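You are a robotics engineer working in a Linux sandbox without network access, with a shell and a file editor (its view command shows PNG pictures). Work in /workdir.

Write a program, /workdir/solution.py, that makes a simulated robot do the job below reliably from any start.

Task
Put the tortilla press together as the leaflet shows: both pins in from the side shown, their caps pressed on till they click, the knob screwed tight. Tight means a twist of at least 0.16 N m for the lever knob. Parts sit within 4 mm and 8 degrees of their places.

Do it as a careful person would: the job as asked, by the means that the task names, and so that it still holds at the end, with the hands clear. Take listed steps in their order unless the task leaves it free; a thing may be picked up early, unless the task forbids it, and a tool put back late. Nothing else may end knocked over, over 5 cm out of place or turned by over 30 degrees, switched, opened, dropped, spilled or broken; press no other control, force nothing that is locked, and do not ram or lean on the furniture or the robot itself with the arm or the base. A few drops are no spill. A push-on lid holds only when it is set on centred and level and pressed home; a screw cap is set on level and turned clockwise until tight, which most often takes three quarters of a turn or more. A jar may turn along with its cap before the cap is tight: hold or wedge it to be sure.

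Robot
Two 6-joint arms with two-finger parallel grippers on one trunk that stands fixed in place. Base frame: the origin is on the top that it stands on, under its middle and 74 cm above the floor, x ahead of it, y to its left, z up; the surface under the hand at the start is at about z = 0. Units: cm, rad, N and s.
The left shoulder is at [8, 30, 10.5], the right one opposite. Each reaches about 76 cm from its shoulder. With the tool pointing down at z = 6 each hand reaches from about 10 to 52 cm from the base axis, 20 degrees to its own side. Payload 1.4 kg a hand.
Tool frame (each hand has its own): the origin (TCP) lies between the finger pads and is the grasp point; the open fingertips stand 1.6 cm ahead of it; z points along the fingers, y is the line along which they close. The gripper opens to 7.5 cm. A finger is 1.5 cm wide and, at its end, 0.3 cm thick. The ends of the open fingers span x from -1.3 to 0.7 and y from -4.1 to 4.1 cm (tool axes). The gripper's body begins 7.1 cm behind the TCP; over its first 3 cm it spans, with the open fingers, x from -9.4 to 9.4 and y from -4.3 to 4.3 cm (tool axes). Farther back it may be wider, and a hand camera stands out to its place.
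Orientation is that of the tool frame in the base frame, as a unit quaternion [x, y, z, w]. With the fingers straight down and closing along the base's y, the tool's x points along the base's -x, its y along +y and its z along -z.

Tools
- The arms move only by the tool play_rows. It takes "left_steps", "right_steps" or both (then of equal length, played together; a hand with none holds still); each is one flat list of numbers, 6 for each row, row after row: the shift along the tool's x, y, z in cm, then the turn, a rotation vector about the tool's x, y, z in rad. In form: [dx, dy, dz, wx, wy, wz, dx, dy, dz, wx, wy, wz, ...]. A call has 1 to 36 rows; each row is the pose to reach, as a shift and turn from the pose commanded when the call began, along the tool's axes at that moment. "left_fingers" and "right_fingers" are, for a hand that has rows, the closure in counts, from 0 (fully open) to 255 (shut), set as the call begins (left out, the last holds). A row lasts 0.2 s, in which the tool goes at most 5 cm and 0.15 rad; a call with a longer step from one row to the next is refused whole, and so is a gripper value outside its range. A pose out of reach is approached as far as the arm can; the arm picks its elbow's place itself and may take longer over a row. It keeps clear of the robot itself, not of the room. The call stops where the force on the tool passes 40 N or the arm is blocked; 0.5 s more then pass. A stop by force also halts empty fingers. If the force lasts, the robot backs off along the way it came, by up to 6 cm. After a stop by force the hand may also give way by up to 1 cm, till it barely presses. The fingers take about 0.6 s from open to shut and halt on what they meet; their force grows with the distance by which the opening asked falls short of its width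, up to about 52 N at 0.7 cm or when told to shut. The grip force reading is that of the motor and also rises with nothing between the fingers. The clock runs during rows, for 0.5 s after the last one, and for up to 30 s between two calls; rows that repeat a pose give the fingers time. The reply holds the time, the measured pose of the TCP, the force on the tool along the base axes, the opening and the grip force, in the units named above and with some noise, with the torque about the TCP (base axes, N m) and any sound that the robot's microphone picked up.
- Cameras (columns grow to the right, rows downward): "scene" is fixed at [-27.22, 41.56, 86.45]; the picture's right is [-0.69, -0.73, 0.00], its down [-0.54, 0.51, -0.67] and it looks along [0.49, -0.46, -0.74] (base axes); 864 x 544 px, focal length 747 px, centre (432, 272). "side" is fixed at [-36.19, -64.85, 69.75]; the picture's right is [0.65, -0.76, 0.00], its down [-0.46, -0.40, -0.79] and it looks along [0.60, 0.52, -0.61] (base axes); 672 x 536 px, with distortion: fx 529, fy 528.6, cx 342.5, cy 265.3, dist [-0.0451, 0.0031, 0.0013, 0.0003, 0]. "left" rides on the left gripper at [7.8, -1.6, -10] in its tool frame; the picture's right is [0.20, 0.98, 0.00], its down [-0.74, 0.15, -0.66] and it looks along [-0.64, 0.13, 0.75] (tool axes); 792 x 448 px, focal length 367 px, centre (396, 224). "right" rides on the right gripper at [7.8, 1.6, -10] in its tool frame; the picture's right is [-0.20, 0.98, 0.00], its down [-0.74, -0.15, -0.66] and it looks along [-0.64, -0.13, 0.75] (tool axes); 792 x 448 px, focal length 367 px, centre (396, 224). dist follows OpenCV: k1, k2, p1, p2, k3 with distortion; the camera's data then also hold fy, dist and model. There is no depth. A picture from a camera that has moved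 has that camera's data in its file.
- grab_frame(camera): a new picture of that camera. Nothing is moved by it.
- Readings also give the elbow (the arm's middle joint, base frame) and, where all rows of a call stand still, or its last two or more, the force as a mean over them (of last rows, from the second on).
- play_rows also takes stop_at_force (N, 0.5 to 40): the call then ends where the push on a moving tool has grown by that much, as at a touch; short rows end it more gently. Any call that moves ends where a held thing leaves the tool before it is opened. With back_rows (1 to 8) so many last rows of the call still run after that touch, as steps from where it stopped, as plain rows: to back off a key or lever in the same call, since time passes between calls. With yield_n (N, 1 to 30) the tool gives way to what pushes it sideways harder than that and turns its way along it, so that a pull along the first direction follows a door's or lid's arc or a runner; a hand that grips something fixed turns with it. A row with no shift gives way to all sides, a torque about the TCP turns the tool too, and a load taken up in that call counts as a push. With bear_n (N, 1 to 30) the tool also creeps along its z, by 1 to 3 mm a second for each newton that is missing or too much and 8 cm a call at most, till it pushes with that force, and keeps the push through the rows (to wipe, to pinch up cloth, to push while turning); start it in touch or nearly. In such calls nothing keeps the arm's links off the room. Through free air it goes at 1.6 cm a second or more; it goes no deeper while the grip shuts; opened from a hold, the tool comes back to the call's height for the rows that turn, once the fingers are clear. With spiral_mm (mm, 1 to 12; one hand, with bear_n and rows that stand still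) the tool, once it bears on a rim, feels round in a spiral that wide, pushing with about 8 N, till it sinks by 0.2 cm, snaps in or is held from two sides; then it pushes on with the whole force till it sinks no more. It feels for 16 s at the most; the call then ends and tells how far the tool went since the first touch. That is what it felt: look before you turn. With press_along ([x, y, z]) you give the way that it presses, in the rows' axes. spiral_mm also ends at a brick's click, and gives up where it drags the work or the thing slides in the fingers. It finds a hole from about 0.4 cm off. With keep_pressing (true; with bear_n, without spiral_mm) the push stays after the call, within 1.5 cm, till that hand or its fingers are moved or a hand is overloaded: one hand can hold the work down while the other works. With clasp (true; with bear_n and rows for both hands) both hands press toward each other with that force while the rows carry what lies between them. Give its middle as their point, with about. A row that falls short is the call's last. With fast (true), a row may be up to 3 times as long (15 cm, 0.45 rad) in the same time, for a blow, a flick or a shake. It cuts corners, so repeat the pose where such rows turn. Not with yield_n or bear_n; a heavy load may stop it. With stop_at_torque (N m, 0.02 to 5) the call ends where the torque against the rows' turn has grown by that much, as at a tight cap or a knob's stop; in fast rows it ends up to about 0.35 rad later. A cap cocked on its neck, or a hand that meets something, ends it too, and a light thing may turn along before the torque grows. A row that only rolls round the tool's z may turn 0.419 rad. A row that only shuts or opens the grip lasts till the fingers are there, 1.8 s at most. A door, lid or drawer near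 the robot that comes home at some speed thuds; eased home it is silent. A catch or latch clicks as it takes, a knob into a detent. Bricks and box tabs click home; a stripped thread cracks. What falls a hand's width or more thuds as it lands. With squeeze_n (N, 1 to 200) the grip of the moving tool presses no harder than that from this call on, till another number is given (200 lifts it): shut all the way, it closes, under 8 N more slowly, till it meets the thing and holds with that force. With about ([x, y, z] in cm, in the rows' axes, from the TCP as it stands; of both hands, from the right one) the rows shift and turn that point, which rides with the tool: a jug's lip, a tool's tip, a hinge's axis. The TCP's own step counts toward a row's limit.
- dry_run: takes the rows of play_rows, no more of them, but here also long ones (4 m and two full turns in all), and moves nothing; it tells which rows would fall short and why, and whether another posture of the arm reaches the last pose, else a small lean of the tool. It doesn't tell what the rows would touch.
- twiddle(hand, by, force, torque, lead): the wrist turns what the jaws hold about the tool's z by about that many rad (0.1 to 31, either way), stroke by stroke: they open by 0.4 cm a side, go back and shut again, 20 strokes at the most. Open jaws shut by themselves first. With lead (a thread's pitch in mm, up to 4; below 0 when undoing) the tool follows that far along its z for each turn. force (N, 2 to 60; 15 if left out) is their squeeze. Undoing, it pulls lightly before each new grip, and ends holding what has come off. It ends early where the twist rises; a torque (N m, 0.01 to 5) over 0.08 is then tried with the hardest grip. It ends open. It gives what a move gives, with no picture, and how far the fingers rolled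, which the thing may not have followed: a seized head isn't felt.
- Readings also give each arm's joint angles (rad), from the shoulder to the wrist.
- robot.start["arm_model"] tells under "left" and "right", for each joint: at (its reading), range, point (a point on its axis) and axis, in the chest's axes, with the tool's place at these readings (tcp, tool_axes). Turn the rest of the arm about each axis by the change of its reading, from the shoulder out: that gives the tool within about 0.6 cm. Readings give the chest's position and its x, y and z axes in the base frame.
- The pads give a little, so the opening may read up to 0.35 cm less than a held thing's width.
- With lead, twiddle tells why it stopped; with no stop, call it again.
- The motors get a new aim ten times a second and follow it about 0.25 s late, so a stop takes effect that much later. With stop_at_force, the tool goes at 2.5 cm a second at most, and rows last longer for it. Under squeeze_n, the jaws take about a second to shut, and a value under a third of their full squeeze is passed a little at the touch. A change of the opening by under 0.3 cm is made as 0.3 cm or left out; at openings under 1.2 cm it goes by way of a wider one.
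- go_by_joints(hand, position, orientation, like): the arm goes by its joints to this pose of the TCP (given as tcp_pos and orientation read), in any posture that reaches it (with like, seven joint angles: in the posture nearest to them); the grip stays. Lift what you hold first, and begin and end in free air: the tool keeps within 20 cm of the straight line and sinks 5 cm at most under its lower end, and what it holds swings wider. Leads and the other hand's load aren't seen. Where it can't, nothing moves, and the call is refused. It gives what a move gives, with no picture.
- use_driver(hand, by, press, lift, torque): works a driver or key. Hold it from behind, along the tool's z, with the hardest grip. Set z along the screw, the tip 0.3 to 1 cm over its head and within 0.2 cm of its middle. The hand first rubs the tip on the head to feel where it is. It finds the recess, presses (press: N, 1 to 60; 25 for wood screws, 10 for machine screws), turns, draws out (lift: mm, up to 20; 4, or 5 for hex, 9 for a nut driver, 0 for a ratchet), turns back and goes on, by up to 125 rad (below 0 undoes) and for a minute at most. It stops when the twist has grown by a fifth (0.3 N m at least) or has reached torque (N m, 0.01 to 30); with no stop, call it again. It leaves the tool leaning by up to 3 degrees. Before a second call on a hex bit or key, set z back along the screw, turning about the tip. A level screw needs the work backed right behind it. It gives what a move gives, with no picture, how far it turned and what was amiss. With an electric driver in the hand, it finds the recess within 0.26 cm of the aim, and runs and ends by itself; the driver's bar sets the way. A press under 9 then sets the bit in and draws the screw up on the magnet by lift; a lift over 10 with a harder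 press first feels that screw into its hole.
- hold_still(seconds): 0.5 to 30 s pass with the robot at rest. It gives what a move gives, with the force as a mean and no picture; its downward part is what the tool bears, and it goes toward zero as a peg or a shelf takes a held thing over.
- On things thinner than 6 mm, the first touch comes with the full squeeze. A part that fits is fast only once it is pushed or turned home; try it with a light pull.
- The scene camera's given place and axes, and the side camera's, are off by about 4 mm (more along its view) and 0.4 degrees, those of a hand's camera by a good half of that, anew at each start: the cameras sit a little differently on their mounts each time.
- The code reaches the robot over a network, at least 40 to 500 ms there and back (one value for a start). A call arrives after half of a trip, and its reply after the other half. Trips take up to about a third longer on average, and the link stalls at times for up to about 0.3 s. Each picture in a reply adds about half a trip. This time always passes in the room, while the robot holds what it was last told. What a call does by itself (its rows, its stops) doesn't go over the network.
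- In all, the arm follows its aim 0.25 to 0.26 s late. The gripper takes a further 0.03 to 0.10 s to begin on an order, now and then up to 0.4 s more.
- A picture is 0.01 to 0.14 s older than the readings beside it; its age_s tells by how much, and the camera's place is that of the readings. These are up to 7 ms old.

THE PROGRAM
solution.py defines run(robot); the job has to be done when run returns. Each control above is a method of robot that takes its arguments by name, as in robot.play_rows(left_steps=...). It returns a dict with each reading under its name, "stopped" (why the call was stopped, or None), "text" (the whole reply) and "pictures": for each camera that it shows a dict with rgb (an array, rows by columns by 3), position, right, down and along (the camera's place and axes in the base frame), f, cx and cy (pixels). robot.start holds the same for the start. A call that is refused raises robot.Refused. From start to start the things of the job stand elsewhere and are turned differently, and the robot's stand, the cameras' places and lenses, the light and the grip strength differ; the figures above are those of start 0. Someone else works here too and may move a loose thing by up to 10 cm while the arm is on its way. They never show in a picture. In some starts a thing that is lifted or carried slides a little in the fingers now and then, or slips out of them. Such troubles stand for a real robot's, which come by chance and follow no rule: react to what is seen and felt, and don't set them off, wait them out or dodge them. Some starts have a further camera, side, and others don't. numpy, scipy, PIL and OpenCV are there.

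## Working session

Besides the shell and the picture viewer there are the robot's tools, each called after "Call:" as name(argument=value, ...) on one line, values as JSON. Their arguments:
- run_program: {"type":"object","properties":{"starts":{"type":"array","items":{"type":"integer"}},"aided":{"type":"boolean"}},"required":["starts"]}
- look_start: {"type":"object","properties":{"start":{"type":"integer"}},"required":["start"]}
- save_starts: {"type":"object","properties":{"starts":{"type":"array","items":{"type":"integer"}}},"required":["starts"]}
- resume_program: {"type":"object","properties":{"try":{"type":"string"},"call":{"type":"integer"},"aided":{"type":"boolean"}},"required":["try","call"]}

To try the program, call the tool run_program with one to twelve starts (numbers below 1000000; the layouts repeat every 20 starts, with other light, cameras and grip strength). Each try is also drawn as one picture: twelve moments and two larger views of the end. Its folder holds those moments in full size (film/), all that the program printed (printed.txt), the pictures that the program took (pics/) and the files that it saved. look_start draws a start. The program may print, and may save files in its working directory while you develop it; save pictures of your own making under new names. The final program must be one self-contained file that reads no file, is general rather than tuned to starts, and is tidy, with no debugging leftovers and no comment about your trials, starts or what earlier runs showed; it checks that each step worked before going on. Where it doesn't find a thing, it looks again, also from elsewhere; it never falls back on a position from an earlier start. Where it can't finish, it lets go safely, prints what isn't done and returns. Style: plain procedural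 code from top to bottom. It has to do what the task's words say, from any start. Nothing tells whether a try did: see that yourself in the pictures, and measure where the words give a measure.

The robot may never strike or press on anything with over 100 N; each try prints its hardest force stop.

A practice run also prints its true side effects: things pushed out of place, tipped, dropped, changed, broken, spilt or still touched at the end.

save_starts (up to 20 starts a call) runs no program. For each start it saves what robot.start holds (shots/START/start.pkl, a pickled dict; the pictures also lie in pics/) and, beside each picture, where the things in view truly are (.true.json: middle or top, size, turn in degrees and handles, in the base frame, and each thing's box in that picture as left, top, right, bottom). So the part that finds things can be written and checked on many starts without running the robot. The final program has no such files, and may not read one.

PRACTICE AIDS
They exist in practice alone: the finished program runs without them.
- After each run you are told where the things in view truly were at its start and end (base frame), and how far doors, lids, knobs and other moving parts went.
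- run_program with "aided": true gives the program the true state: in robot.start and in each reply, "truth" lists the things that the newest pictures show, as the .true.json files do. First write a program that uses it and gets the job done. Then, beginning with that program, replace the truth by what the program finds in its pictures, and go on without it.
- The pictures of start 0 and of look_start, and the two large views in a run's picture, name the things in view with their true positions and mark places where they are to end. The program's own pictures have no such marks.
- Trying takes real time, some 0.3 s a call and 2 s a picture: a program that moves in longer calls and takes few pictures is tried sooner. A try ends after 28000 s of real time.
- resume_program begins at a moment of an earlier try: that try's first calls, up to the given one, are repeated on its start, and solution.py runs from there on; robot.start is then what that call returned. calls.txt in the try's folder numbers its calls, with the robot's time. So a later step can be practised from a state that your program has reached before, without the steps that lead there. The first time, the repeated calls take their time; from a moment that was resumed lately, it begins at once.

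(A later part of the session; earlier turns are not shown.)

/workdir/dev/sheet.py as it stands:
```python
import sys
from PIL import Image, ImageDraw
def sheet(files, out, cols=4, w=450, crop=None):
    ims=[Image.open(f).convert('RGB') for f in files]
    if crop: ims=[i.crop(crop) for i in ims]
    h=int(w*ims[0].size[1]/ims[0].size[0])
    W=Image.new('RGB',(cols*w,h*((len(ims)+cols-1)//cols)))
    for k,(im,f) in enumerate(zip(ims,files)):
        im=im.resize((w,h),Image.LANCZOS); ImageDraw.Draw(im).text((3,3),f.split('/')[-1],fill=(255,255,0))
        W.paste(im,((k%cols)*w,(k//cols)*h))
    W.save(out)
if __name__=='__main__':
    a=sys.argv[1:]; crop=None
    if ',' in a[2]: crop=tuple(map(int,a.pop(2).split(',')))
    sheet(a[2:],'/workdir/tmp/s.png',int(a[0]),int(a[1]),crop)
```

View /workdir/tmp/s.png

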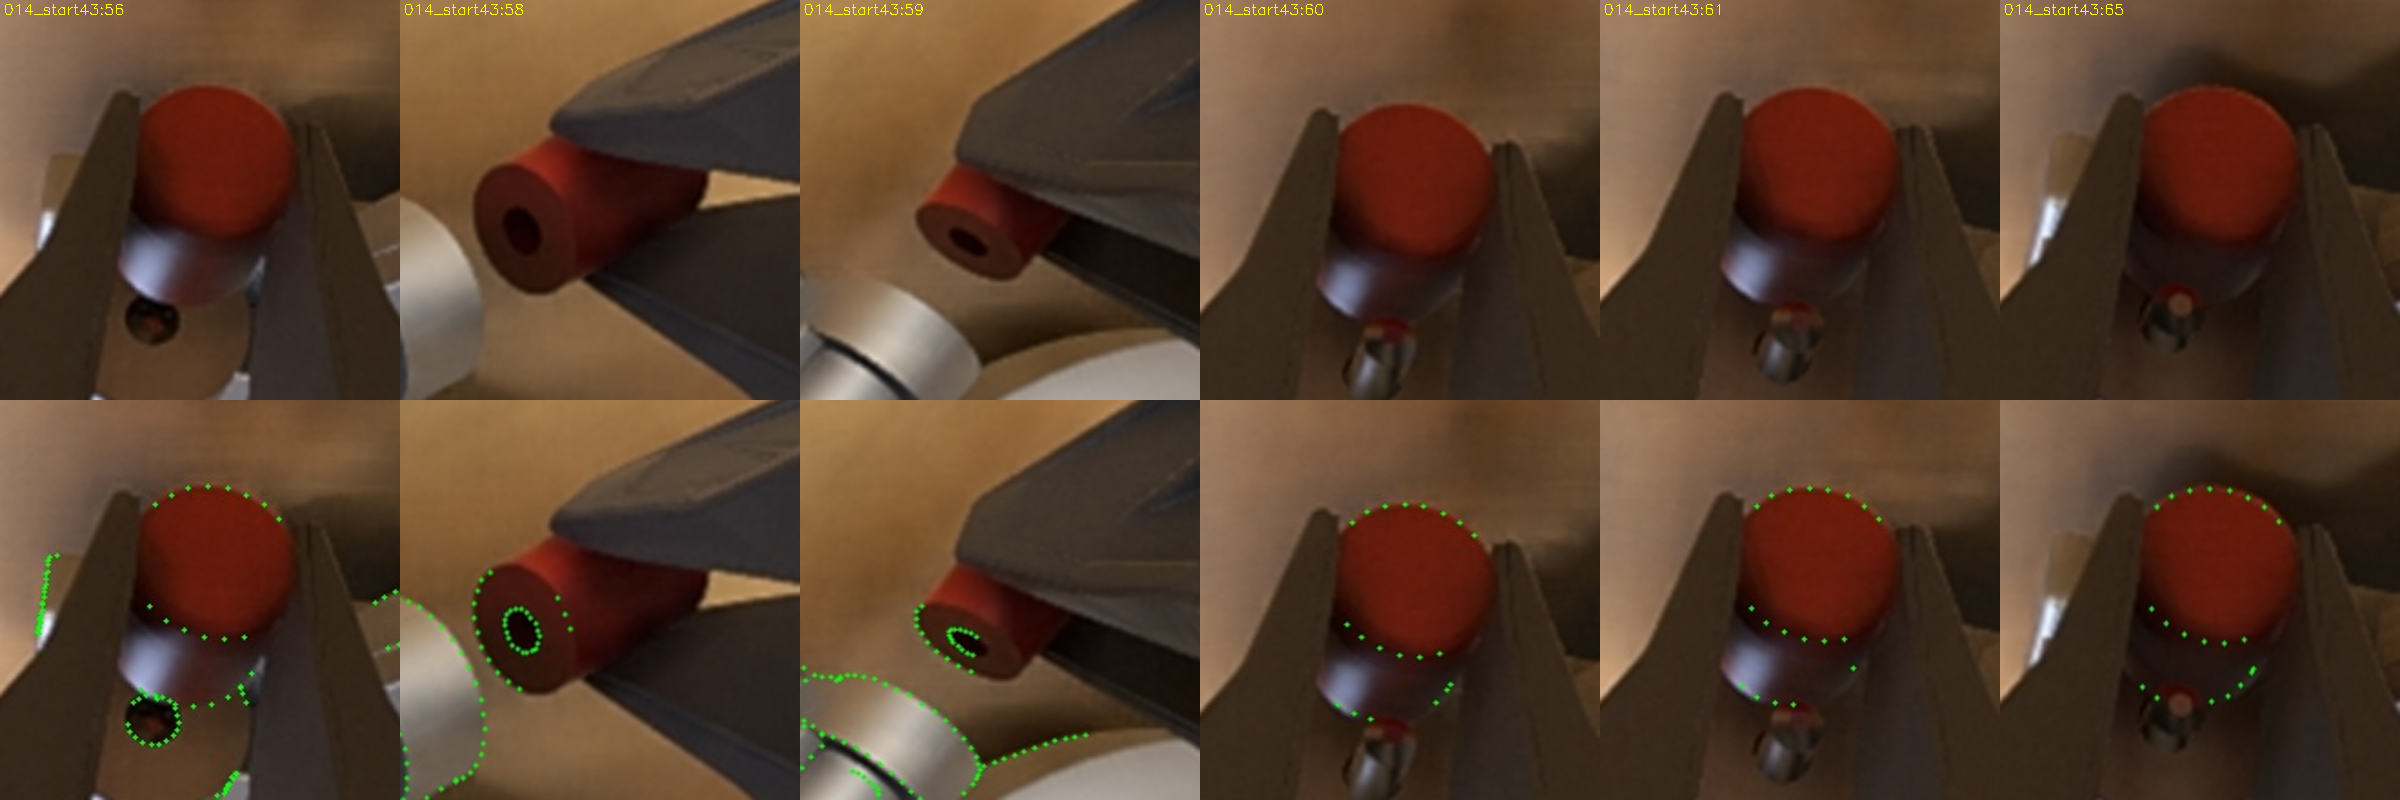

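```bash
cd /workdir; sed -n '/^301 /,/^364 /p' runs/014_start43/log.txt | grep "obs" | cut -c1-130 | sed -n '1,4p;20,30p'; for r in 58 50; do echo == $r; sed -n '/STAGE fit the first cap/,/STAGE fit the lever/p' runs/014_start$r/log.txt | grep -B2 "home\|TROUBLE\|snap" | cut -c1-120 | head -22; done; for r in 0 46 51 58 50; do grep "s cap \[" runs/014_start$r/log.txt | cut -d' ' -f1,4-8 | head -6| tr '\n' ';'; echo; done
```

```text
301 971s  obs p76 l cap 1 0.62/0.63   sur 0 d 0.00 0.1 r 14 err[0.27 0.04 0.27]
307 982s  obs p77 r base 0.28/0.51 LOOSE  sur 24 d 1.36 6.5 r 32 err[0.56 -0.98 -0.38] yaw -1.0
309 986s  obs p78 l base 0.14/0.17  UNSEEN sur 9 d 0.54 1.3 r 26 err[0.96 -1.48 -2.48] yaw 14.0
311 990s  obs p79 r base 0.11/0.14  UNSEEN sur 2 d 0.22 0.4 r 29 err[0.96 -1.38 -2.48] yaw 14.0
350 1128s  obs p99 r base 0.10/0.51 LOOSE  sur 26 d 3.34 3.9 r 32 err[0.30 -0.38 0.13] yaw -0.6
352 1134s  obs p100 l cap 1 0.56/0.58   sur 0 d 0.00 0.1 r 14 err[0.42 0.17 0.18]
352 1134s  obs p100 l base 0.62/0.62   sur 6 d 0.14 0.6 r 24 err[0.38 -0.28 0.09] yaw -0.9
354 1141s  obs p101 l base 0.61/0.61   sur 3 d 0.10 0.3 r 23 err[0.36 -0.28 0.08] yaw -0.9
354 1141s  obs p101 l cap 1 0.51/0.52   sur 0 d 0.00 0.0 r 14 err[0.49 0.15 0.25]
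357 1152s  obs p102 r base 0.55/0.55   sur 2 d 0.32 0.4 r 17 err[0.40 -0.24 0.07] yaw -0.9
357 1152s  obs p102 r cap 1 0.64/0.67   sur 10 d 0.36 0.2 r 24 err[0.49 0.03 0.04]
360 1162s  obs p103 r base 0.57/0.58   sur 5 d 0.27 0.1 r 29 err[0.33 -0.21 0.08] yaw -1.1
360 1162s  obs p103 r cap 1 0.60/0.61   sur 0 d 0.04 0.1 r 26 err[0.44 0.05 0.04]
== 58
189 526s  obs p66 r base 0.60/0.61   sur 3 d 0.07 0.3 r 27 err[-0.01 0.16 0.03] yaw 0.8
189 526s  obs p66 r cap 1 0.64/0.68   sur 2 d 0.22 0.2 r 22 err[-0.11 -0.07 0.01]
193 541s home [0.04 0.21 0.26 0.01 -0.01 0.01]
--
203 567s   play ['left', 'right'] {} ['stopped in row 2 (left hand): the arm was blocked; the commanded pose is now the 
204 568s press 14 [-0.00 -1.00 0.02] [0.05 -0.12 -0.12] [-0.7, 0.2, 1.2] [0.4, -0.4, 0.9]
206 571s TROUBLE the cap did not click
--
225 624s  obs p72 r base 0.56/0.57   sur 5 d 0.30 0.4 r 24 err[0.09 0.22 0.04] yaw 0.8
225 624s  obs p72 r cap 1 0.63/0.63   sur 0 d 0.08 0.2 r 23 err[0.01 -0.03 0.10]
229 638s home [0.10 0.17 0.34 0.01 -0.01 0.00]
--
237 662s press 8 [0.10 -1.48 0.11] [-0.03 0.06 0.13] [1.0, 6.8, 1.1] [-0.3, -8.0, 1.0]
238 664s press 10 [0.13 -1.56 0.09] [-0.02 0.09 0.17] [0.1, 11.0, 0.4] [-0.2, -10.5, -0.3]
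239 665s   play ['left', 'right'] {} ['heard: snap']
== 50
188 508s  obs p61 r base 0.56/0.56   sur 4 d 0.29 0.4 r 26 err[0.09 -0.18 0.01] yaw -0.8
188 508s  obs p61 r cap 1 0.58/0.63 LOOSE  sur 0 d 0.13 2.9 r 21 err[0.08 -0.20 0.18]
192 524s home [0.03 0.16 0.19 0.01 -0.00 0.00]
--
325 946s cap [0.19 0.26] [-0.21 -0.66 0.02 0.04 0.01 0.00]
326 946s  obs p78 l cap 1 0.50/0.53   sur 0 d 0.01 0.1 r 13 err[0.01 0.01 0.46]
326 946s TROUBLE the cap did not find its pin
--
347 1000s  obs p85 r base 0.56/0.56   sur 1 d 0.17 0.2 r 24 err[0.25 -0.14 0.02] yaw -1.0
347 1000s  obs p85 r cap 1 0.58/0.57   sur 2 d 0.21 0.3 r 21 err[0.28 -0.03 0.17]
351 1014s home [0.00 0.04 -0.02 -0.00 0.00 -0.00]
--
360 1037s press 12 [-0.11 -1.51 0.10] [0.09 0.15 0.13] [-0.4, 11.8, 0.5] [-1.6, -10.5, 2.9]
361 1038s press 14 [-0.10 -1.55 0.12] [0.13 0.22 0.13] [1.6, 12.9, -0.4] [-2.8, -13.9, 0.7]
362 1039s   play ['left', 'right'] {} ['heard: snap']
188 [0.00 0.00] [0.00 -1.14 0.04;339 [0.00 0.00] [-0.15 -1.24 -0.12;
177 [0.00 0.00] [-0.06 -1.10 0.02;328 [0.00 0.00] [-0.05 -1.13 -0.04;
189 [0.00 0.00] [-0.04 -1.04 -0.10;336 [0.00 0.00] [-0.04 -1.14 0.03;
197 [0.00 0.00] [-0.07 -1.15 -0.00;234 [0.00 0.00] [0.02 -1.19 0.04;372 [0.00 0.00] [-0.13 -1.26 0.02;
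199 [0.00 0.00] [-0.27 -0.55 -0.61;207 [0.00 0.16] [-0.67 -0.47 -0.18;215 [-0.14 0.08] [-0.69 -0.43 -0.25;223 [-0.14 -0.08] [-0.49 -0.39 -0.37;231 [-0.00 -0.16] [-0.14 -0.44 -0.57;239 [0.14 -0.08] [-0.07 -0.44 -0.44;
```

```bash
cd /workdir; python3 dev/sheet.py 4 480 runs/014_start43/ov/0{76,77,78,79}.jpg; sed -n '/^197 /,/^206 /p' runs/014_start58/log.txt | cut -c1-200
```

```text
197 558s cap [0.00 0.00] [-0.07 -1.15 -0.00 0.01 0.00 0.01]
198 560s press 4 [0.00 -1.27 0.05] [-0.04 0.03 0.02] [0.0, 2.5, 0.3] [-1.7, -3.5, -0.6]
199 561s press 6 [0.00 -1.31 0.04] [-0.01 0.05 0.10] [0.3, 7.7, -0.2] [-1.0, -6.1, 0.0]
200 562s press 8 [0.06 -1.36 0.04] [-0.00 0.08 0.15] [0.2, 8.1, -0.2] [0.9, -7.6, 0.1]
201 564s press 10 [0.09 -1.43 0.07] [-0.01 0.10 0.22] [-1.3, 14.5, -1.7] [-0.8, -8.6, 0.2]
202 565s press 12 [0.12 -1.47 0.08] [-0.01 0.13 0.25] [-0.5, 13.3, -1.2] [0.0, -11.3, -0.1]
203 567s   play ['left', 'right'] {} ['stopped in row 2 (left hand): the arm was blocked; the commanded pose is now the measured one']
204 568s press 14 [-0.00 -1.00 0.02] [0.05 -0.12 -0.12] [-0.7, 0.2, 1.2] [0.4, -0.4, 0.9]
206 571s TROUBLE the cap did not click
```

View /workdir/tmp/s.png

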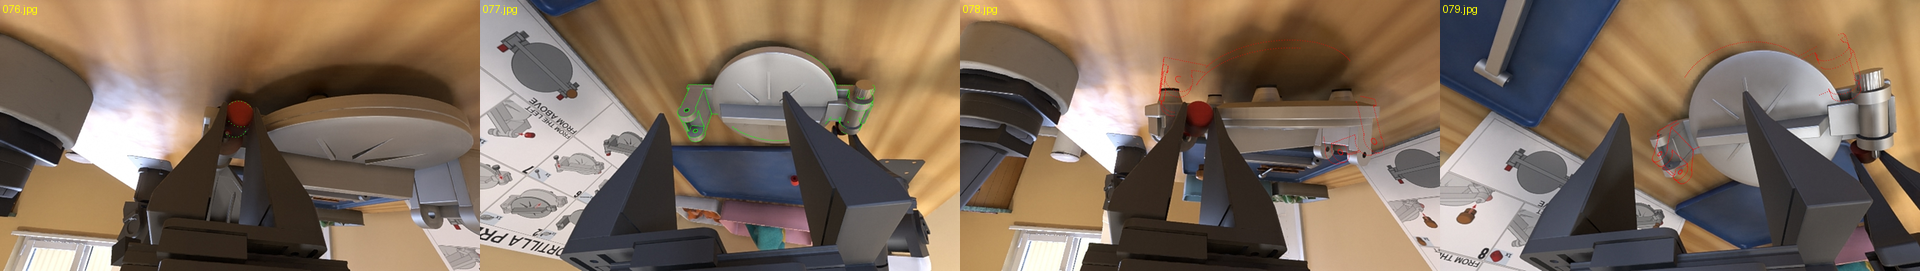

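```bash
cd /workdir; wc -l src/*; cat src/a_geometry.py src/b_state.py
```

```text
  270 src/a_geometry.py
  211 src/b_state.py
  405 src/c_vision.py
  365 src/d_motion.py
  263 src/e_handling.py
  499 src/f_steps.py
   62 src/z_run.py
 2075 total
"""Put the tortilla press together in the leaflet's order: plate, pin, cap, lever, pin, cap, knob.

Every part has a solid model whose edges are fitted to the hand cameras' pictures. One Kalman filter
turns these fits into the parts' places and the errors of the arms' readings. While one hand fits a
part, the other one watches. Lengths are in cm, angles in degrees unless they are joint angles.
"""
import itertools

import cv2
import numpy as np
from numpy.linalg import inv, norm
from scipy.spatial import ConvexHull
from scipy.spatial.transform import Rotation

HANDS = ('left', 'right')
OTHER = {'left': 'right', 'right': 'left'}
SIDE = {'left': 1, 'right': -1}
S = {}  # what is known: the robot, its last reply, the arms, the trays, the things and the filter


# ---------------------------------------------------------------- poses

def unit(v):
    v = np.asarray(v, float)
    return v / np.maximum(norm(v, axis=-1, keepdims=True), 1e-12)


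def rotm(w):
    return cv2.Rodrigues(np.array(w, float))[0]


def rotv(R):
    return Rotation.from_matrix(R).as_rotvec()


def frame(p=(0, 0, 0), R=np.eye(3)):
    T = np.eye(4)
    T[:3, :3], T[:3, 3] = R, p
    return T


def shift(x=0., y=0., z=0.):
    return frame((x, y, z))


def turn(x=0., y=0., z=0.):
    return frame(R=rotm(np.radians([x, y, z])))


def apply(T, p):
    return np.asarray(p, float) @ np.swapaxes(T[..., :3, :3], -1, -2) + (T[:3, 3] if T.ndim == 2 else T[:, None, :3, 3])


def diff(A, B):
    """Shift and rotation vector that lead from pose A to pose B, in the outer axes."""
    return np.concatenate([B[:3, 3] - A[:3, 3], rotv(B[:3, :3] @ A[:3, :3].T)])


def moved(T, d):
    return frame(T[:3, 3] + d[:3], rotm(d[3:]) @ T[:3, :3])


def wrap(angle):
    return (angle + 180) % 360 - 180


def heading(T):
    return np.degrees(np.arctan2(T[1, 0], T[0, 0]))


def level(T):
    return frame(T[:3, 3]) @ turn(z=heading(T))


def angle_between(a, b):
    return np.degrees(np.arccos(np.clip(unit(a) @ unit(b), -1, 1)))


def spread(axes, shifts, turns):
    """Covariance of a pose that is uncertain along and about the given axes."""
    A = np.zeros((6, 6))
    A[:3, :3], A[3:, 3:] = axes * shifts, axes * np.radians(turns)
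    return A @ A.T


# ---------------------------------------------------------------- solid models
# An edge row holds a point, the edge's direction, the two faces' normals and a weight.

EDGE_STEP = 0.2


def hull(corners, weight=1.):
    corners = np.array(corners, float)
    shell = ConvexHull(corners)
    sharp, rows = {}, []
    for face, (triangle, neighbours) in enumerate(zip(shell.simplices, shell.neighbors)):
        for k in range(3):
            n1, n2 = shell.equations[face, :3], shell.equations[neighbours[k], :3]
            if n1 @ n2 < 0.95:
                sharp[tuple(sorted(np.delete(triangle, k)))] = n1, n2
    for (i, j), (n1, n2) in sorted(sharp.items()):
        d = corners[j] - corners[i]
        n = int(norm(d) / EDGE_STEP + 0.5)
        rows += [[*(corners[i] + d * (k + 0.5) / n), *d / norm(d), *n1, *n2, weight] for k in range(n)]
    return dict(planes=np.unique(shell.equations.round(6), axis=0), edges=np.array(rows), sides=[])


def box(xs, ys, zs, weight=1.):
    return hull(list(itertools.product(xs, ys, zs)), weight)


def spokes(axis, n):
    u = unit(np.cross(axis, [0.3, 0.5, 0.81]))
    t = np.linspace(0, 2 * np.pi, n, endpoint=False)[:, None]
    return u * np.cos(t) + np.cross(axis, u) * np.sin(t)


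def circle(centre, axis, r, weight):
    d = spokes(axis, max(20, int(2 * np.pi * r / EDGE_STEP)))
    return np.c_[centre + r * d, np.cross(axis, d), d, np.tile(axis, (len(d), 1)), np.full(len(d), weight)]


def rod(p, q, r, r_end=None, rims=(1, 1), weight=1.):
    """A cylinder or cone from p to q; rims are the weights of its two end circles."""
    p, q, r_end = np.array(p, float), np.array(q, float), r_end or r
    axis, n = unit(q - p), 48 if r > 3 else 16
    d = spokes(axis, n)
    normals = unit(d + axis * (r - r_end) / norm(q - p))
    planes = np.r_[np.c_[normals, -((p + r * np.cos(np.pi / n) * d) * normals).sum(1)],
                   [np.r_[-axis, axis @ p], np.r_[axis, -axis @ q]]]
    edges = np.r_[circle(p, -axis, r, rims[0]), circle(q, axis, r_end, rims[1])]
    return dict(planes=planes, edges=edges[edges[:, 12] > 0], sides=[(p, q, r, r_end, weight)])


def bore(centre, axis, r=0.33, weight=2.):
    return dict(planes=None, edges=circle(np.array(centre, float), np.array(axis, float), r, weight), sides=[])


def model(*solids):
    """Join convex solids, leaving out the edges that are buried or lie flush in a face."""
    full = [s for s in solids if s['planes'] is not None]
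    planes = np.concatenate([s['planes'] for s in full])
    first = np.cumsum([0] + [len(s['planes']) for s in full[:-1]])
    edges = [s['edges'] for s in solids if s['planes'] is None]
    for k, solid in enumerate(full):
        e = solid['edges']
        filled = np.zeros(len(e), int)
        for a, b in ((1, -1), (-1, 1), (1, 1)):
            probes = e[:, :3] + 0.05 * (a * e[:, 6:9] + b * e[:, 9:12])
            depth = np.maximum.reduceat(probes @ planes[:, :3].T + planes[:, 3], first, 1)
            filled += (np.delete(depth, k, 1) < 0).any(1)
        edges.append(e[filled % 2 == 0])
    return dict(planes=planes.astype(np.float32), first=first, sides=[x for s in solids for x in s['sides']],
                edges=np.concatenate(edges)[:, [0, 1, 2, 3, 4, 5, 12]])


# Each part's x runs along it and its z is up. On the base, x leads from the low hinge to the tall one;
# the leaflet has the pins go in along +y.
LOW, TALL = (-10.21, 3.36), (10.455, 6.55)  # x and z of the hinge bores
LUG_IN, LUG_OUT = 1.65, 2.65                # the lugs' faces, from the middle
HEAD, PIN_TIP, CAP_HALF = 0.71, 7.39, 0.93  # from the middle of a pin's head and of a cap
STUD, BOSS_TOP, STUD_TOP = -22.15, 0.84, 1.98
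TRAY_HALF, TRAY_FLOOR = np.array([17.5, 14.]), 0.4


def base_model():
    solids = [rod((0, 0, 1.52), (0, 0, 2.29), 8.25, rims=(0.4, 0.6)),
              box((-11.8, -6), (-LUG_OUT, LUG_OUT), (1.27, 2.09)), box((6, 12), (-LUG_OUT, LUG_OUT), (1.27, 2.09)),
              box((9.345, 11.565), (-LUG_IN, LUG_IN), (2.09, 5.6)),
              box((-11.69, -11.24), (-LUG_IN, LUG_IN), (2.09, 3.51)),
              box((11.41, 11.87), (-LUG_IN, LUG_IN), (2.09, 6.7))]
    for (x, z), s in itertools.product((LOW, TALL), (1, -1)):
        solids += [rod((x, s * LUG_IN, z), (x, s * LUG_OUT, z), 1.25, rims=(1.5, 1.5)),
                   box((x - 1.11, x + 1.11), (s * LUG_IN, s * LUG_OUT), (2.09, z)),
                   bore((x, s * LUG_OUT, z), (0, 1, 0)), bore((x, s * LUG_IN, z), (0, 1, 0))]
    return model(*solids)


def plate_model():
    rib = [(x, y, z) for y in (-0.58, 0.58) for x, z in ((-7.1, 0.58), (7.1, 0.58), (-6.2, 3.3), (6.2, 3.3))]
    return model(rod((0, 0, 0), (0, 0, 0.58), 8.25, rims=(0.2, 0.8)), hull(rib, 0.7),
                 box((-10.2, -7), (-1.57, 1.57), (0.55, 1.22)),
                 rod((-10.2, -1.57, 1.05), (-10.2, 1.57, 1.05), 1., rims=(2, 2), weight=2),
                 *[bore((-10.2, y, 1.05), (0, 1, 0)) for y in (-1.57, 1.57)])


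def lever_model():
    return model(box((STUD, 0), (-0.7, 0.7), (-0.79, 0.79), 0.6),
                 rod((0, -1.56, 0), (0, 1.56, 0), 0.95, rims=(2, 2), weight=2),
                 rod((STUD, 0, -0.92), (STUD, 0, BOSS_TOP), 1.39, rims=(1.5, 1.5), weight=2),
                 rod((STUD, 0, BOSS_TOP), (STUD, 0, STUD_TOP), 0.36, rims=(0.5, 0.5)),
                 *[bore((0, y, 0), (0, 1, 0)) for y in (-1.56, 1.56)])


def pin_model():
    return model(rod((-HEAD, 0, 0), (HEAD, 0, 0), 0.85), rod((HEAD, 0, 0), (PIN_TIP - 0.1, 0, 0), 0.29, rims=(0.3, 0.5)))


def cap_model():
    return model(rod((-CAP_HALF, 0, 0), (CAP_HALF, 0, 0), 0.85), bore((CAP_HALF, 0, 0), (1, 0, 0), 0.29, 0.5))


def knob_model():
    return model(rod((0, 0, 0), (0, 0, 1.25), 1.3, rims=(1, 0)), rod((0, 0, 1.25), (0, 0, 1.73), 1.3, 1.8, rims=(0, 0)),
                 rod((0, 0, 1.73), (0, 0, 3.15), 1.8, rims=(0, 0)), bore((0, 0, 1.73), (0, 0, 1), 1.8, 0.5),
                 rod((0, 0, 3.15), (0, 0, 3.35), 1.8, 1.72, rims=(0, 0)), bore((0, 0, 3.35), (0, 0, 1), 1.72, 0.5),
                 rod((0, 0, 3.35), (0, 0, 3.8), 1.72, 0.6, rims=(0, 0)))


def finger_pieces(gap):
    """Corners of the convex pieces of both fingers, in the tool's axes."""
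    layers = [(1.6, -0.5, 0.6, 0, 0.3), (-1.22, -2.6, 0.78, 0, 0.64), (-5.5, -6.2, 0.82, 0.25, 2.36)]
    return [[(x, s * (gap / 2 + 0.04 + y), z) for z, x0, x1, y0, y1 in layers[k:k + 2] for x in (x0, x1) for y in (y0, y1)]
            for s in (1, -1) for k in (0, 1)]


MODELS = dict(base=base_model(), plate=plate_model(), lever=lever_model(), pin=pin_model(), cap=cap_model(),
              knob=knob_model())
TELLING_END = dict(pin=model(rod((-HEAD, 0, 0), (HEAD, 0, 0), 0.85)),
                   plate=model(rod((-10.2, -1.57, 1.05), (-10.2, 1.57, 1.05), 1.), box((-10.2, -7), (-1.57, 1.57), (0.55, 1.22), 0.3)))
OPEN_FINGERS = model(*[hull(piece) for piece in finger_pieces(7.5)])
THINGS = ('base', 'plate', 'lever', 'pin 1', 'pin 2', 'cap 1', 'cap 2', 'knob')
REST_HEIGHT = dict(base=0, plate=0, lever=0.95, pin=0.87, cap=0.85, knob=0)  # of the origin over what it lies on
WIDTH = dict(base=5.3, plate=1.16, lever=1.4, pin=1.7, cap=1.7, knob=3.6)  # where it is gripped
MIDDLE = dict(base=(0, 0, 2.3), plate=(0, 0, 0.6), lever=(-11, 0, 0), pin=(3, 0, 0), cap=(0, 0, 0), knob=(0, 0, 2))


def kind(name):
    return name.split()[0]


def hidden(shape, eye, points):
    """Which points the shape hides from an eye, or each from its own eye, all in the shape's axes."""
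    N = shape['planes']
    start = eye.astype(np.float32) @ N[:, :3].T + N[:, 3] + np.float32(0.02)
    slope = (points - eye).astype(np.float32) @ N[:, :3].T
    entering = slope < -1e-7
    t = -start / np.where(np.abs(slope) <= 1e-7, np.float32(1e-7), slope)
    enter = np.maximum.reduceat(np.where(entering, t, 0), shape['first'], 1)
    leave = np.minimum.reduceat(np.where(entering, 1, t), shape['first'], 1)
    return (np.maximum(enter, 0) < np.minimum(leave, 1)).any(1)


def distance_to(shape, points):
    """A lower bound on the distance of points from the shape."""
    return np.maximum.reduceat(points @ shape['planes'][:, :3].T + shape['planes'][:, 3], shape['first'], 1).min(1)


def outline(shape, eye):
    """The shape's edges and the contours of its round sides: rows of point, direction and weight."""
    rows = [shape['edges']]
    for p, q, r, r_end, weight in shape['sides']:
        length = norm(q - p)
        axis = (q - p) / length
        along = (eye - p) @ axis
        out = eye - p - along * axis
        c = (r + (r_end - r) * along / length) / norm(out)
        if abs(c) < 1:
            n = max(1, int(length / EDGE_STEP + 0.5))
            out = out / norm(out)
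            across = np.sqrt(1 - c * c) * np.cross(axis, out)
            for d in (c * out + across, c * out - across):
                a, b = p + r * d, q + r_end * d
                side = np.empty((n, 7))
                side[:, :3] = a + (b - a) * (np.arange(n)[:, None] + 0.5) / n
                side[:, 3:6], side[:, 6] = (b - a) / norm(b - a), weight
                rows.append(side)
    return np.concatenate(rows)


# ---------------------------------------------------------------- the arms

JOINTS = [0, 1, 3, 4, 5, 6]  # the third of the seven listed joints is fixed


def tool_reading(reply, hand):
    return frame(reply[hand + '_tcp_pos'], Rotation.from_quat(reply[hand + '_orientation']).as_matrix())


def camera_reading(pic):
    return frame(pic['position'], Rotation.from_matrix(np.c_[pic['right'], pic['down'], pic['along']]).as_matrix())


def chain(hand, q):
    """The tool's pose, and each joint's axis and a point on it, for one or many rows of joint angles."""
    arm = S[hand]
    angles = (np.asarray(q) - arm['at'])[..., None, None]
    turns = np.eye(4) + np.sin(angles) * arm['twist'] + (1 - np.cos(angles)) * (arm['twist'] @ arm['twist'])
    T = np.stack(list(itertools.accumulate(np.moveaxis(turns, -3, 0), np.matmul)), -3)
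    axes, points = [(T[..., :3, :3] @ arm[key][..., None])[..., 0] for key in ('axis', 'point')]
    return T[..., 5, :, :] @ arm['tool'], axes, points + T[..., :3, 3]


def solve_arm(hand, T, q=None):
    """Joint angles for a tool pose, and their least distance from a limit (negative: out of reach)."""
    arm = S[hand]
    if q is None:
        wrist = apply(T, (-4.4, 0, -16.5)) - arm['point'][0]
        q = np.array([np.arctan2(wrist[1], wrist[0]) * arm['axis'][0][2], 0.2, 1.7, 1.1, 1.57, 0.])
        F, axes, _ = chain(hand, q)
        q[5] = diff(F, T)[3:] @ axes[5]
    q = np.array(q, float)
    for _ in range(20):
        F, axes, points = chain(hand, q)
        error = diff(F, T)
        if np.abs(error).max() < 1e-4:
            q[5] = (q[5] + np.pi) % (2 * np.pi) - np.pi
            read = q - joint_errors(hand, q, S['x'])
            return q, min(*(read - arm['range'][:, 0]), *(arm['range'][:, 1] - read), q[2] - 0.7)
        J = np.hstack([np.cross(axes, F[:3, 3] - points), axes])
        step = np.linalg.solve(J @ J.T + 1e-6 * np.eye(6), J @ error)
        q += step / max(1, np.abs(step).max() / 0.4)
    return q, -1.


def gap(hand):
    return S['reply'][hand + '_finger_gap']


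# ---------------------------------------------------------------- the filter
# Per arm: fixed joint offsets, sag of three joints, the camera's mount, and play that changes as the
# joints move. Per thing: a correction to its pose on its parent (the table, a hand or another thing).

ARM_SIGMA = np.r_[np.radians([1.2, 1.5, 1.5, 2.5, 2.5, 3]), [6e-4] * 3, [0.2] * 3, np.radians([0.2] * 3),
                  np.radians([0.15, 0.2, 0.2, 0.3, 0.3, 0.3])]
ARM_SLOT = {'left': 0, 'right': 21}
OFFSETS, SAG, MOUNT, PLAY = np.arange(6), np.arange(6, 9), np.arange(9, 15), np.arange(15, 21)
SLOT = {name: 42 + 6 * k + np.arange(6) for k, name in enumerate(THINGS)}


def begin(robot):
    start = robot.start
    S.clear()
    S.update(robot=robot, reply=start, things={}, lost={}, trays={}, album=[], clicked=False, cameras=list(start['pictures']),
             rng=np.random.default_rng(0), x=np.zeros(42 + 6 * len(THINGS)),
             P=np.diag(np.r_[ARM_SIGMA, ARM_SIGMA, np.zeros(6 * len(THINGS))] ** 2))
    chest = frame(start['chest position'], Rotation.from_matrix(np.array(start['chest axes']).T).as_matrix())
    for hand in HANDS:
        arm, tool = start['arm_model'][hand], tool_reading(start, hand)
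        pic = start['pictures'].get(hand) or robot.grab_frame(camera=hand)['pictures'][hand]
        S[hand] = dict(at=np.array(arm['at'])[JOINTS], range=np.array(arm['range'])[JOINTS],
                       point=apply(chest, arm['point'])[JOINTS], axis=unit(arm['axis'])[JOINTS] @ chest[:3, :3].T,
                       tool=chest @ frame(arm['tcp'], Rotation.from_matrix(np.array(arm['tool_axes']).T).as_matrix()),
                       camera=inv(tool) @ camera_reading(pic), command=tool, q=np.array(arm['at'])[JOINTS], ahead=[])
        S[hand]['twist'] = np.array([frame(np.cross(p, a), np.cross(np.eye(3), a)) - np.diag([0, 0, 0, 1])
                                     for a, p in zip(S[hand]['axis'], S[hand]['point'])])


def joint_errors(hand, q, x):
    """True minus read joint angles."""
    k = ARM_SLOT[hand]
    T, axes, points = chain(hand, q)
    reach = T[:3, 3] - points[1:4]
    errors = x[k + OFFSETS] + x[k + PLAY]
    errors[1:4] += x[k + SAG] * (axes[1:4, 1] * reach[:, 0] - axes[1:4, 0] * reach[:, 1] - [30, 25, 0])
    return errors


def true_joints(hand, x=None):
    return S[hand]['q'] + joint_errors(hand, S[hand]['q'], S['x'] if x is None else x)


def tool_pose(hand, x=None):
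    """Where the tool truly is."""
    return chain(hand, true_joints(hand, x))[0]


def mount(hand, x=None):
    return moved(S[hand]['camera'], (S['x'] if x is None else x)[ARM_SLOT[hand] + MOUNT])


def as_read(hand, q):
    """The pose that is read when the joints truly are at q."""
    return chain(hand, q - joint_errors(hand, q - joint_errors(hand, q, S['x']), S['x']))[0]


def note_joints(hand, reading):
    """Take in a new reading; the play that was learnt fades as the arm moves."""
    arm = S[hand]
    q = solve_arm(hand, reading, np.array(S['reply'][hand + '_joint angles'])[JOINTS])[0]
    change = np.abs(q - arm['q'])
    keep, k = np.exp(-(change + 0.3 * change.max()) / 0.5), ARM_SLOT[hand] + PLAY
    S['x'][k] *= keep
    S['P'][k, :] *= keep[:, None]
    S['P'][:, k] *= keep
    S['P'][k, k] += (1 - keep ** 2) * ARM_SIGMA[PLAY] ** 2
    arm['q'] = q


def parent(name):
    return S['things'][name][0] if name in S['things'] else None


def place(name, x=None):
    """The pose of a thing, a hand or the table."""
    x = S['x'] if x is None else x
    if name == 'table':
        return np.eye(4)
    if name in HANDS:
        return tool_pose(name, x)
    on, pose = S['things'][name]
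    return place(on, x) @ moved(pose, x[SLOT[name]])


def relative(name, to):
    return inv(place(to)) @ place(name)


def believe(name, on, pose, shifts, turns):
    """Start afresh on a thing: its pose on its parent, uncertain along and about its own axes."""
    k = SLOT[name]
    S['things'][name] = on, pose
    S['x'][k], S['P'][k, :], S['P'][:, k] = 0, 0, 0
    doubt(name, shifts, turns)


def doubt(name, shifts, turns):
    """Make a thing's pose less certain; it may have turned about its middle or about the fingers that hold it."""
    T = relative(name, parent(name))
    pivot = (0, 0, 0.7) if parent(name) in HANDS else apply(T, MIDDLE[kind(name)])
    A = np.eye(6)
    A[:3, 3:] = np.cross(np.eye(3), T[:3, 3] - pivot).T
    S['P'][np.ix_(SLOT[name], SLOT[name])] += A @ spread(T[:3, :3], shifts, turns) @ A.T


def predict(pose_of, slots):
    """A pose that depends on the filter's state, its derivative and its covariance."""
    T, J = pose_of(S['x']), np.zeros((6, len(S['x'])))
    for k in slots:
        x = S['x'].copy()
        x[k] += 1e-6
        J[:, k] = diff(T, pose_of(x)) / 1e-6
    return T, J, J @ S['P'] @ J.T + spread(np.eye(3), 0.012, 0.08)


def correct(pose_of, J, cov, fitted, fitted_cov):
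    """Update the filter with a pose that was fitted under the prior cov."""
    K = S['P'] @ J.T @ inv(cov)
    before = pose_of(S['x'])
    step = K @ diff(before, fitted)
    S['x'] += step
    S['x'] += K @ diff(pose_of(S['x']), moved(before, J @ step))
    P = S['P'] - K @ (cov - fitted_cov) @ K.T
    S['P'] = (P + P.T) / 2


def slots_of(name):
    if name == 'table':
        return []
    if name in HANDS:
        return list(ARM_SLOT[name] + np.arange(21))
    return list(SLOT[name]) + slots_of(parent(name))


def held_by(hand):
    return next((name for name in S['things'] if parent(name) == hand), None)


def floor_at(p):
    inside = any((np.abs(apply(inv(T), [p[0], p[1], 0])[:2]) < TRAY_HALF + 0.7).all() for T in S['trays'].values())
    return TRAY_FLOOR if inside else 0.


FINGER_BALLS, HAND_BALLS, SHOULDER_BALLS = np.arange(6), np.arange(17), np.r_[18:25, 33, 34]


def body_balls(hand, q, opening):
    """Balls (x, y, z, radius) that cover the fingers, the hand and the arm, for one or many rows of joint angles."""
    T, _, joints = chain(hand, q)
    finger = (0, 0.15, 1, 0.65), (-0.6, 0.3, -0.6, 1.3), (-1.4, 0.7, -3, 2), (-1, 1.2, -5.6, 2), (-4.4, 1.2, -5.8, 2), (-7.6, 1.2, -6.8, 2)
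    tool = np.array([(x, s * (opening / 2 + y), z, r) for x, y, z, r in finger for s in (1, -1)]
                    + [(8.7, -1.8 * SIDE[hand], -11.2, 2), (4, -SIDE[hand], -12.5, 1.5),
                       (-4.4, 0, -9.5, 4.8), (-4.4, 0, -13.5, 4.2), (-4.4, 0, -17.5, 3.5)])
    e = np.eye(6)
    links = [e[k] + (e[k + 1] - e[k]) * t for k in (1, 2) for t in np.linspace(0.15, 1, 7)]
    centres = np.concatenate([apply(T, tool[:, :3]), np.array([e[4], *links, e[2], e[1], e[0]]) @ joints], -2)
    centres[..., 17, :] += 0.35 * (centres[..., 17, :] - centres[..., 16, :])
    radii = np.r_[tool[:, 3], 4.6, [4.3] * 14, 6, 5, 5]
    return np.concatenate([centres, np.broadcast_to(radii[:, None], centres[..., :1].shape)], -1)
```

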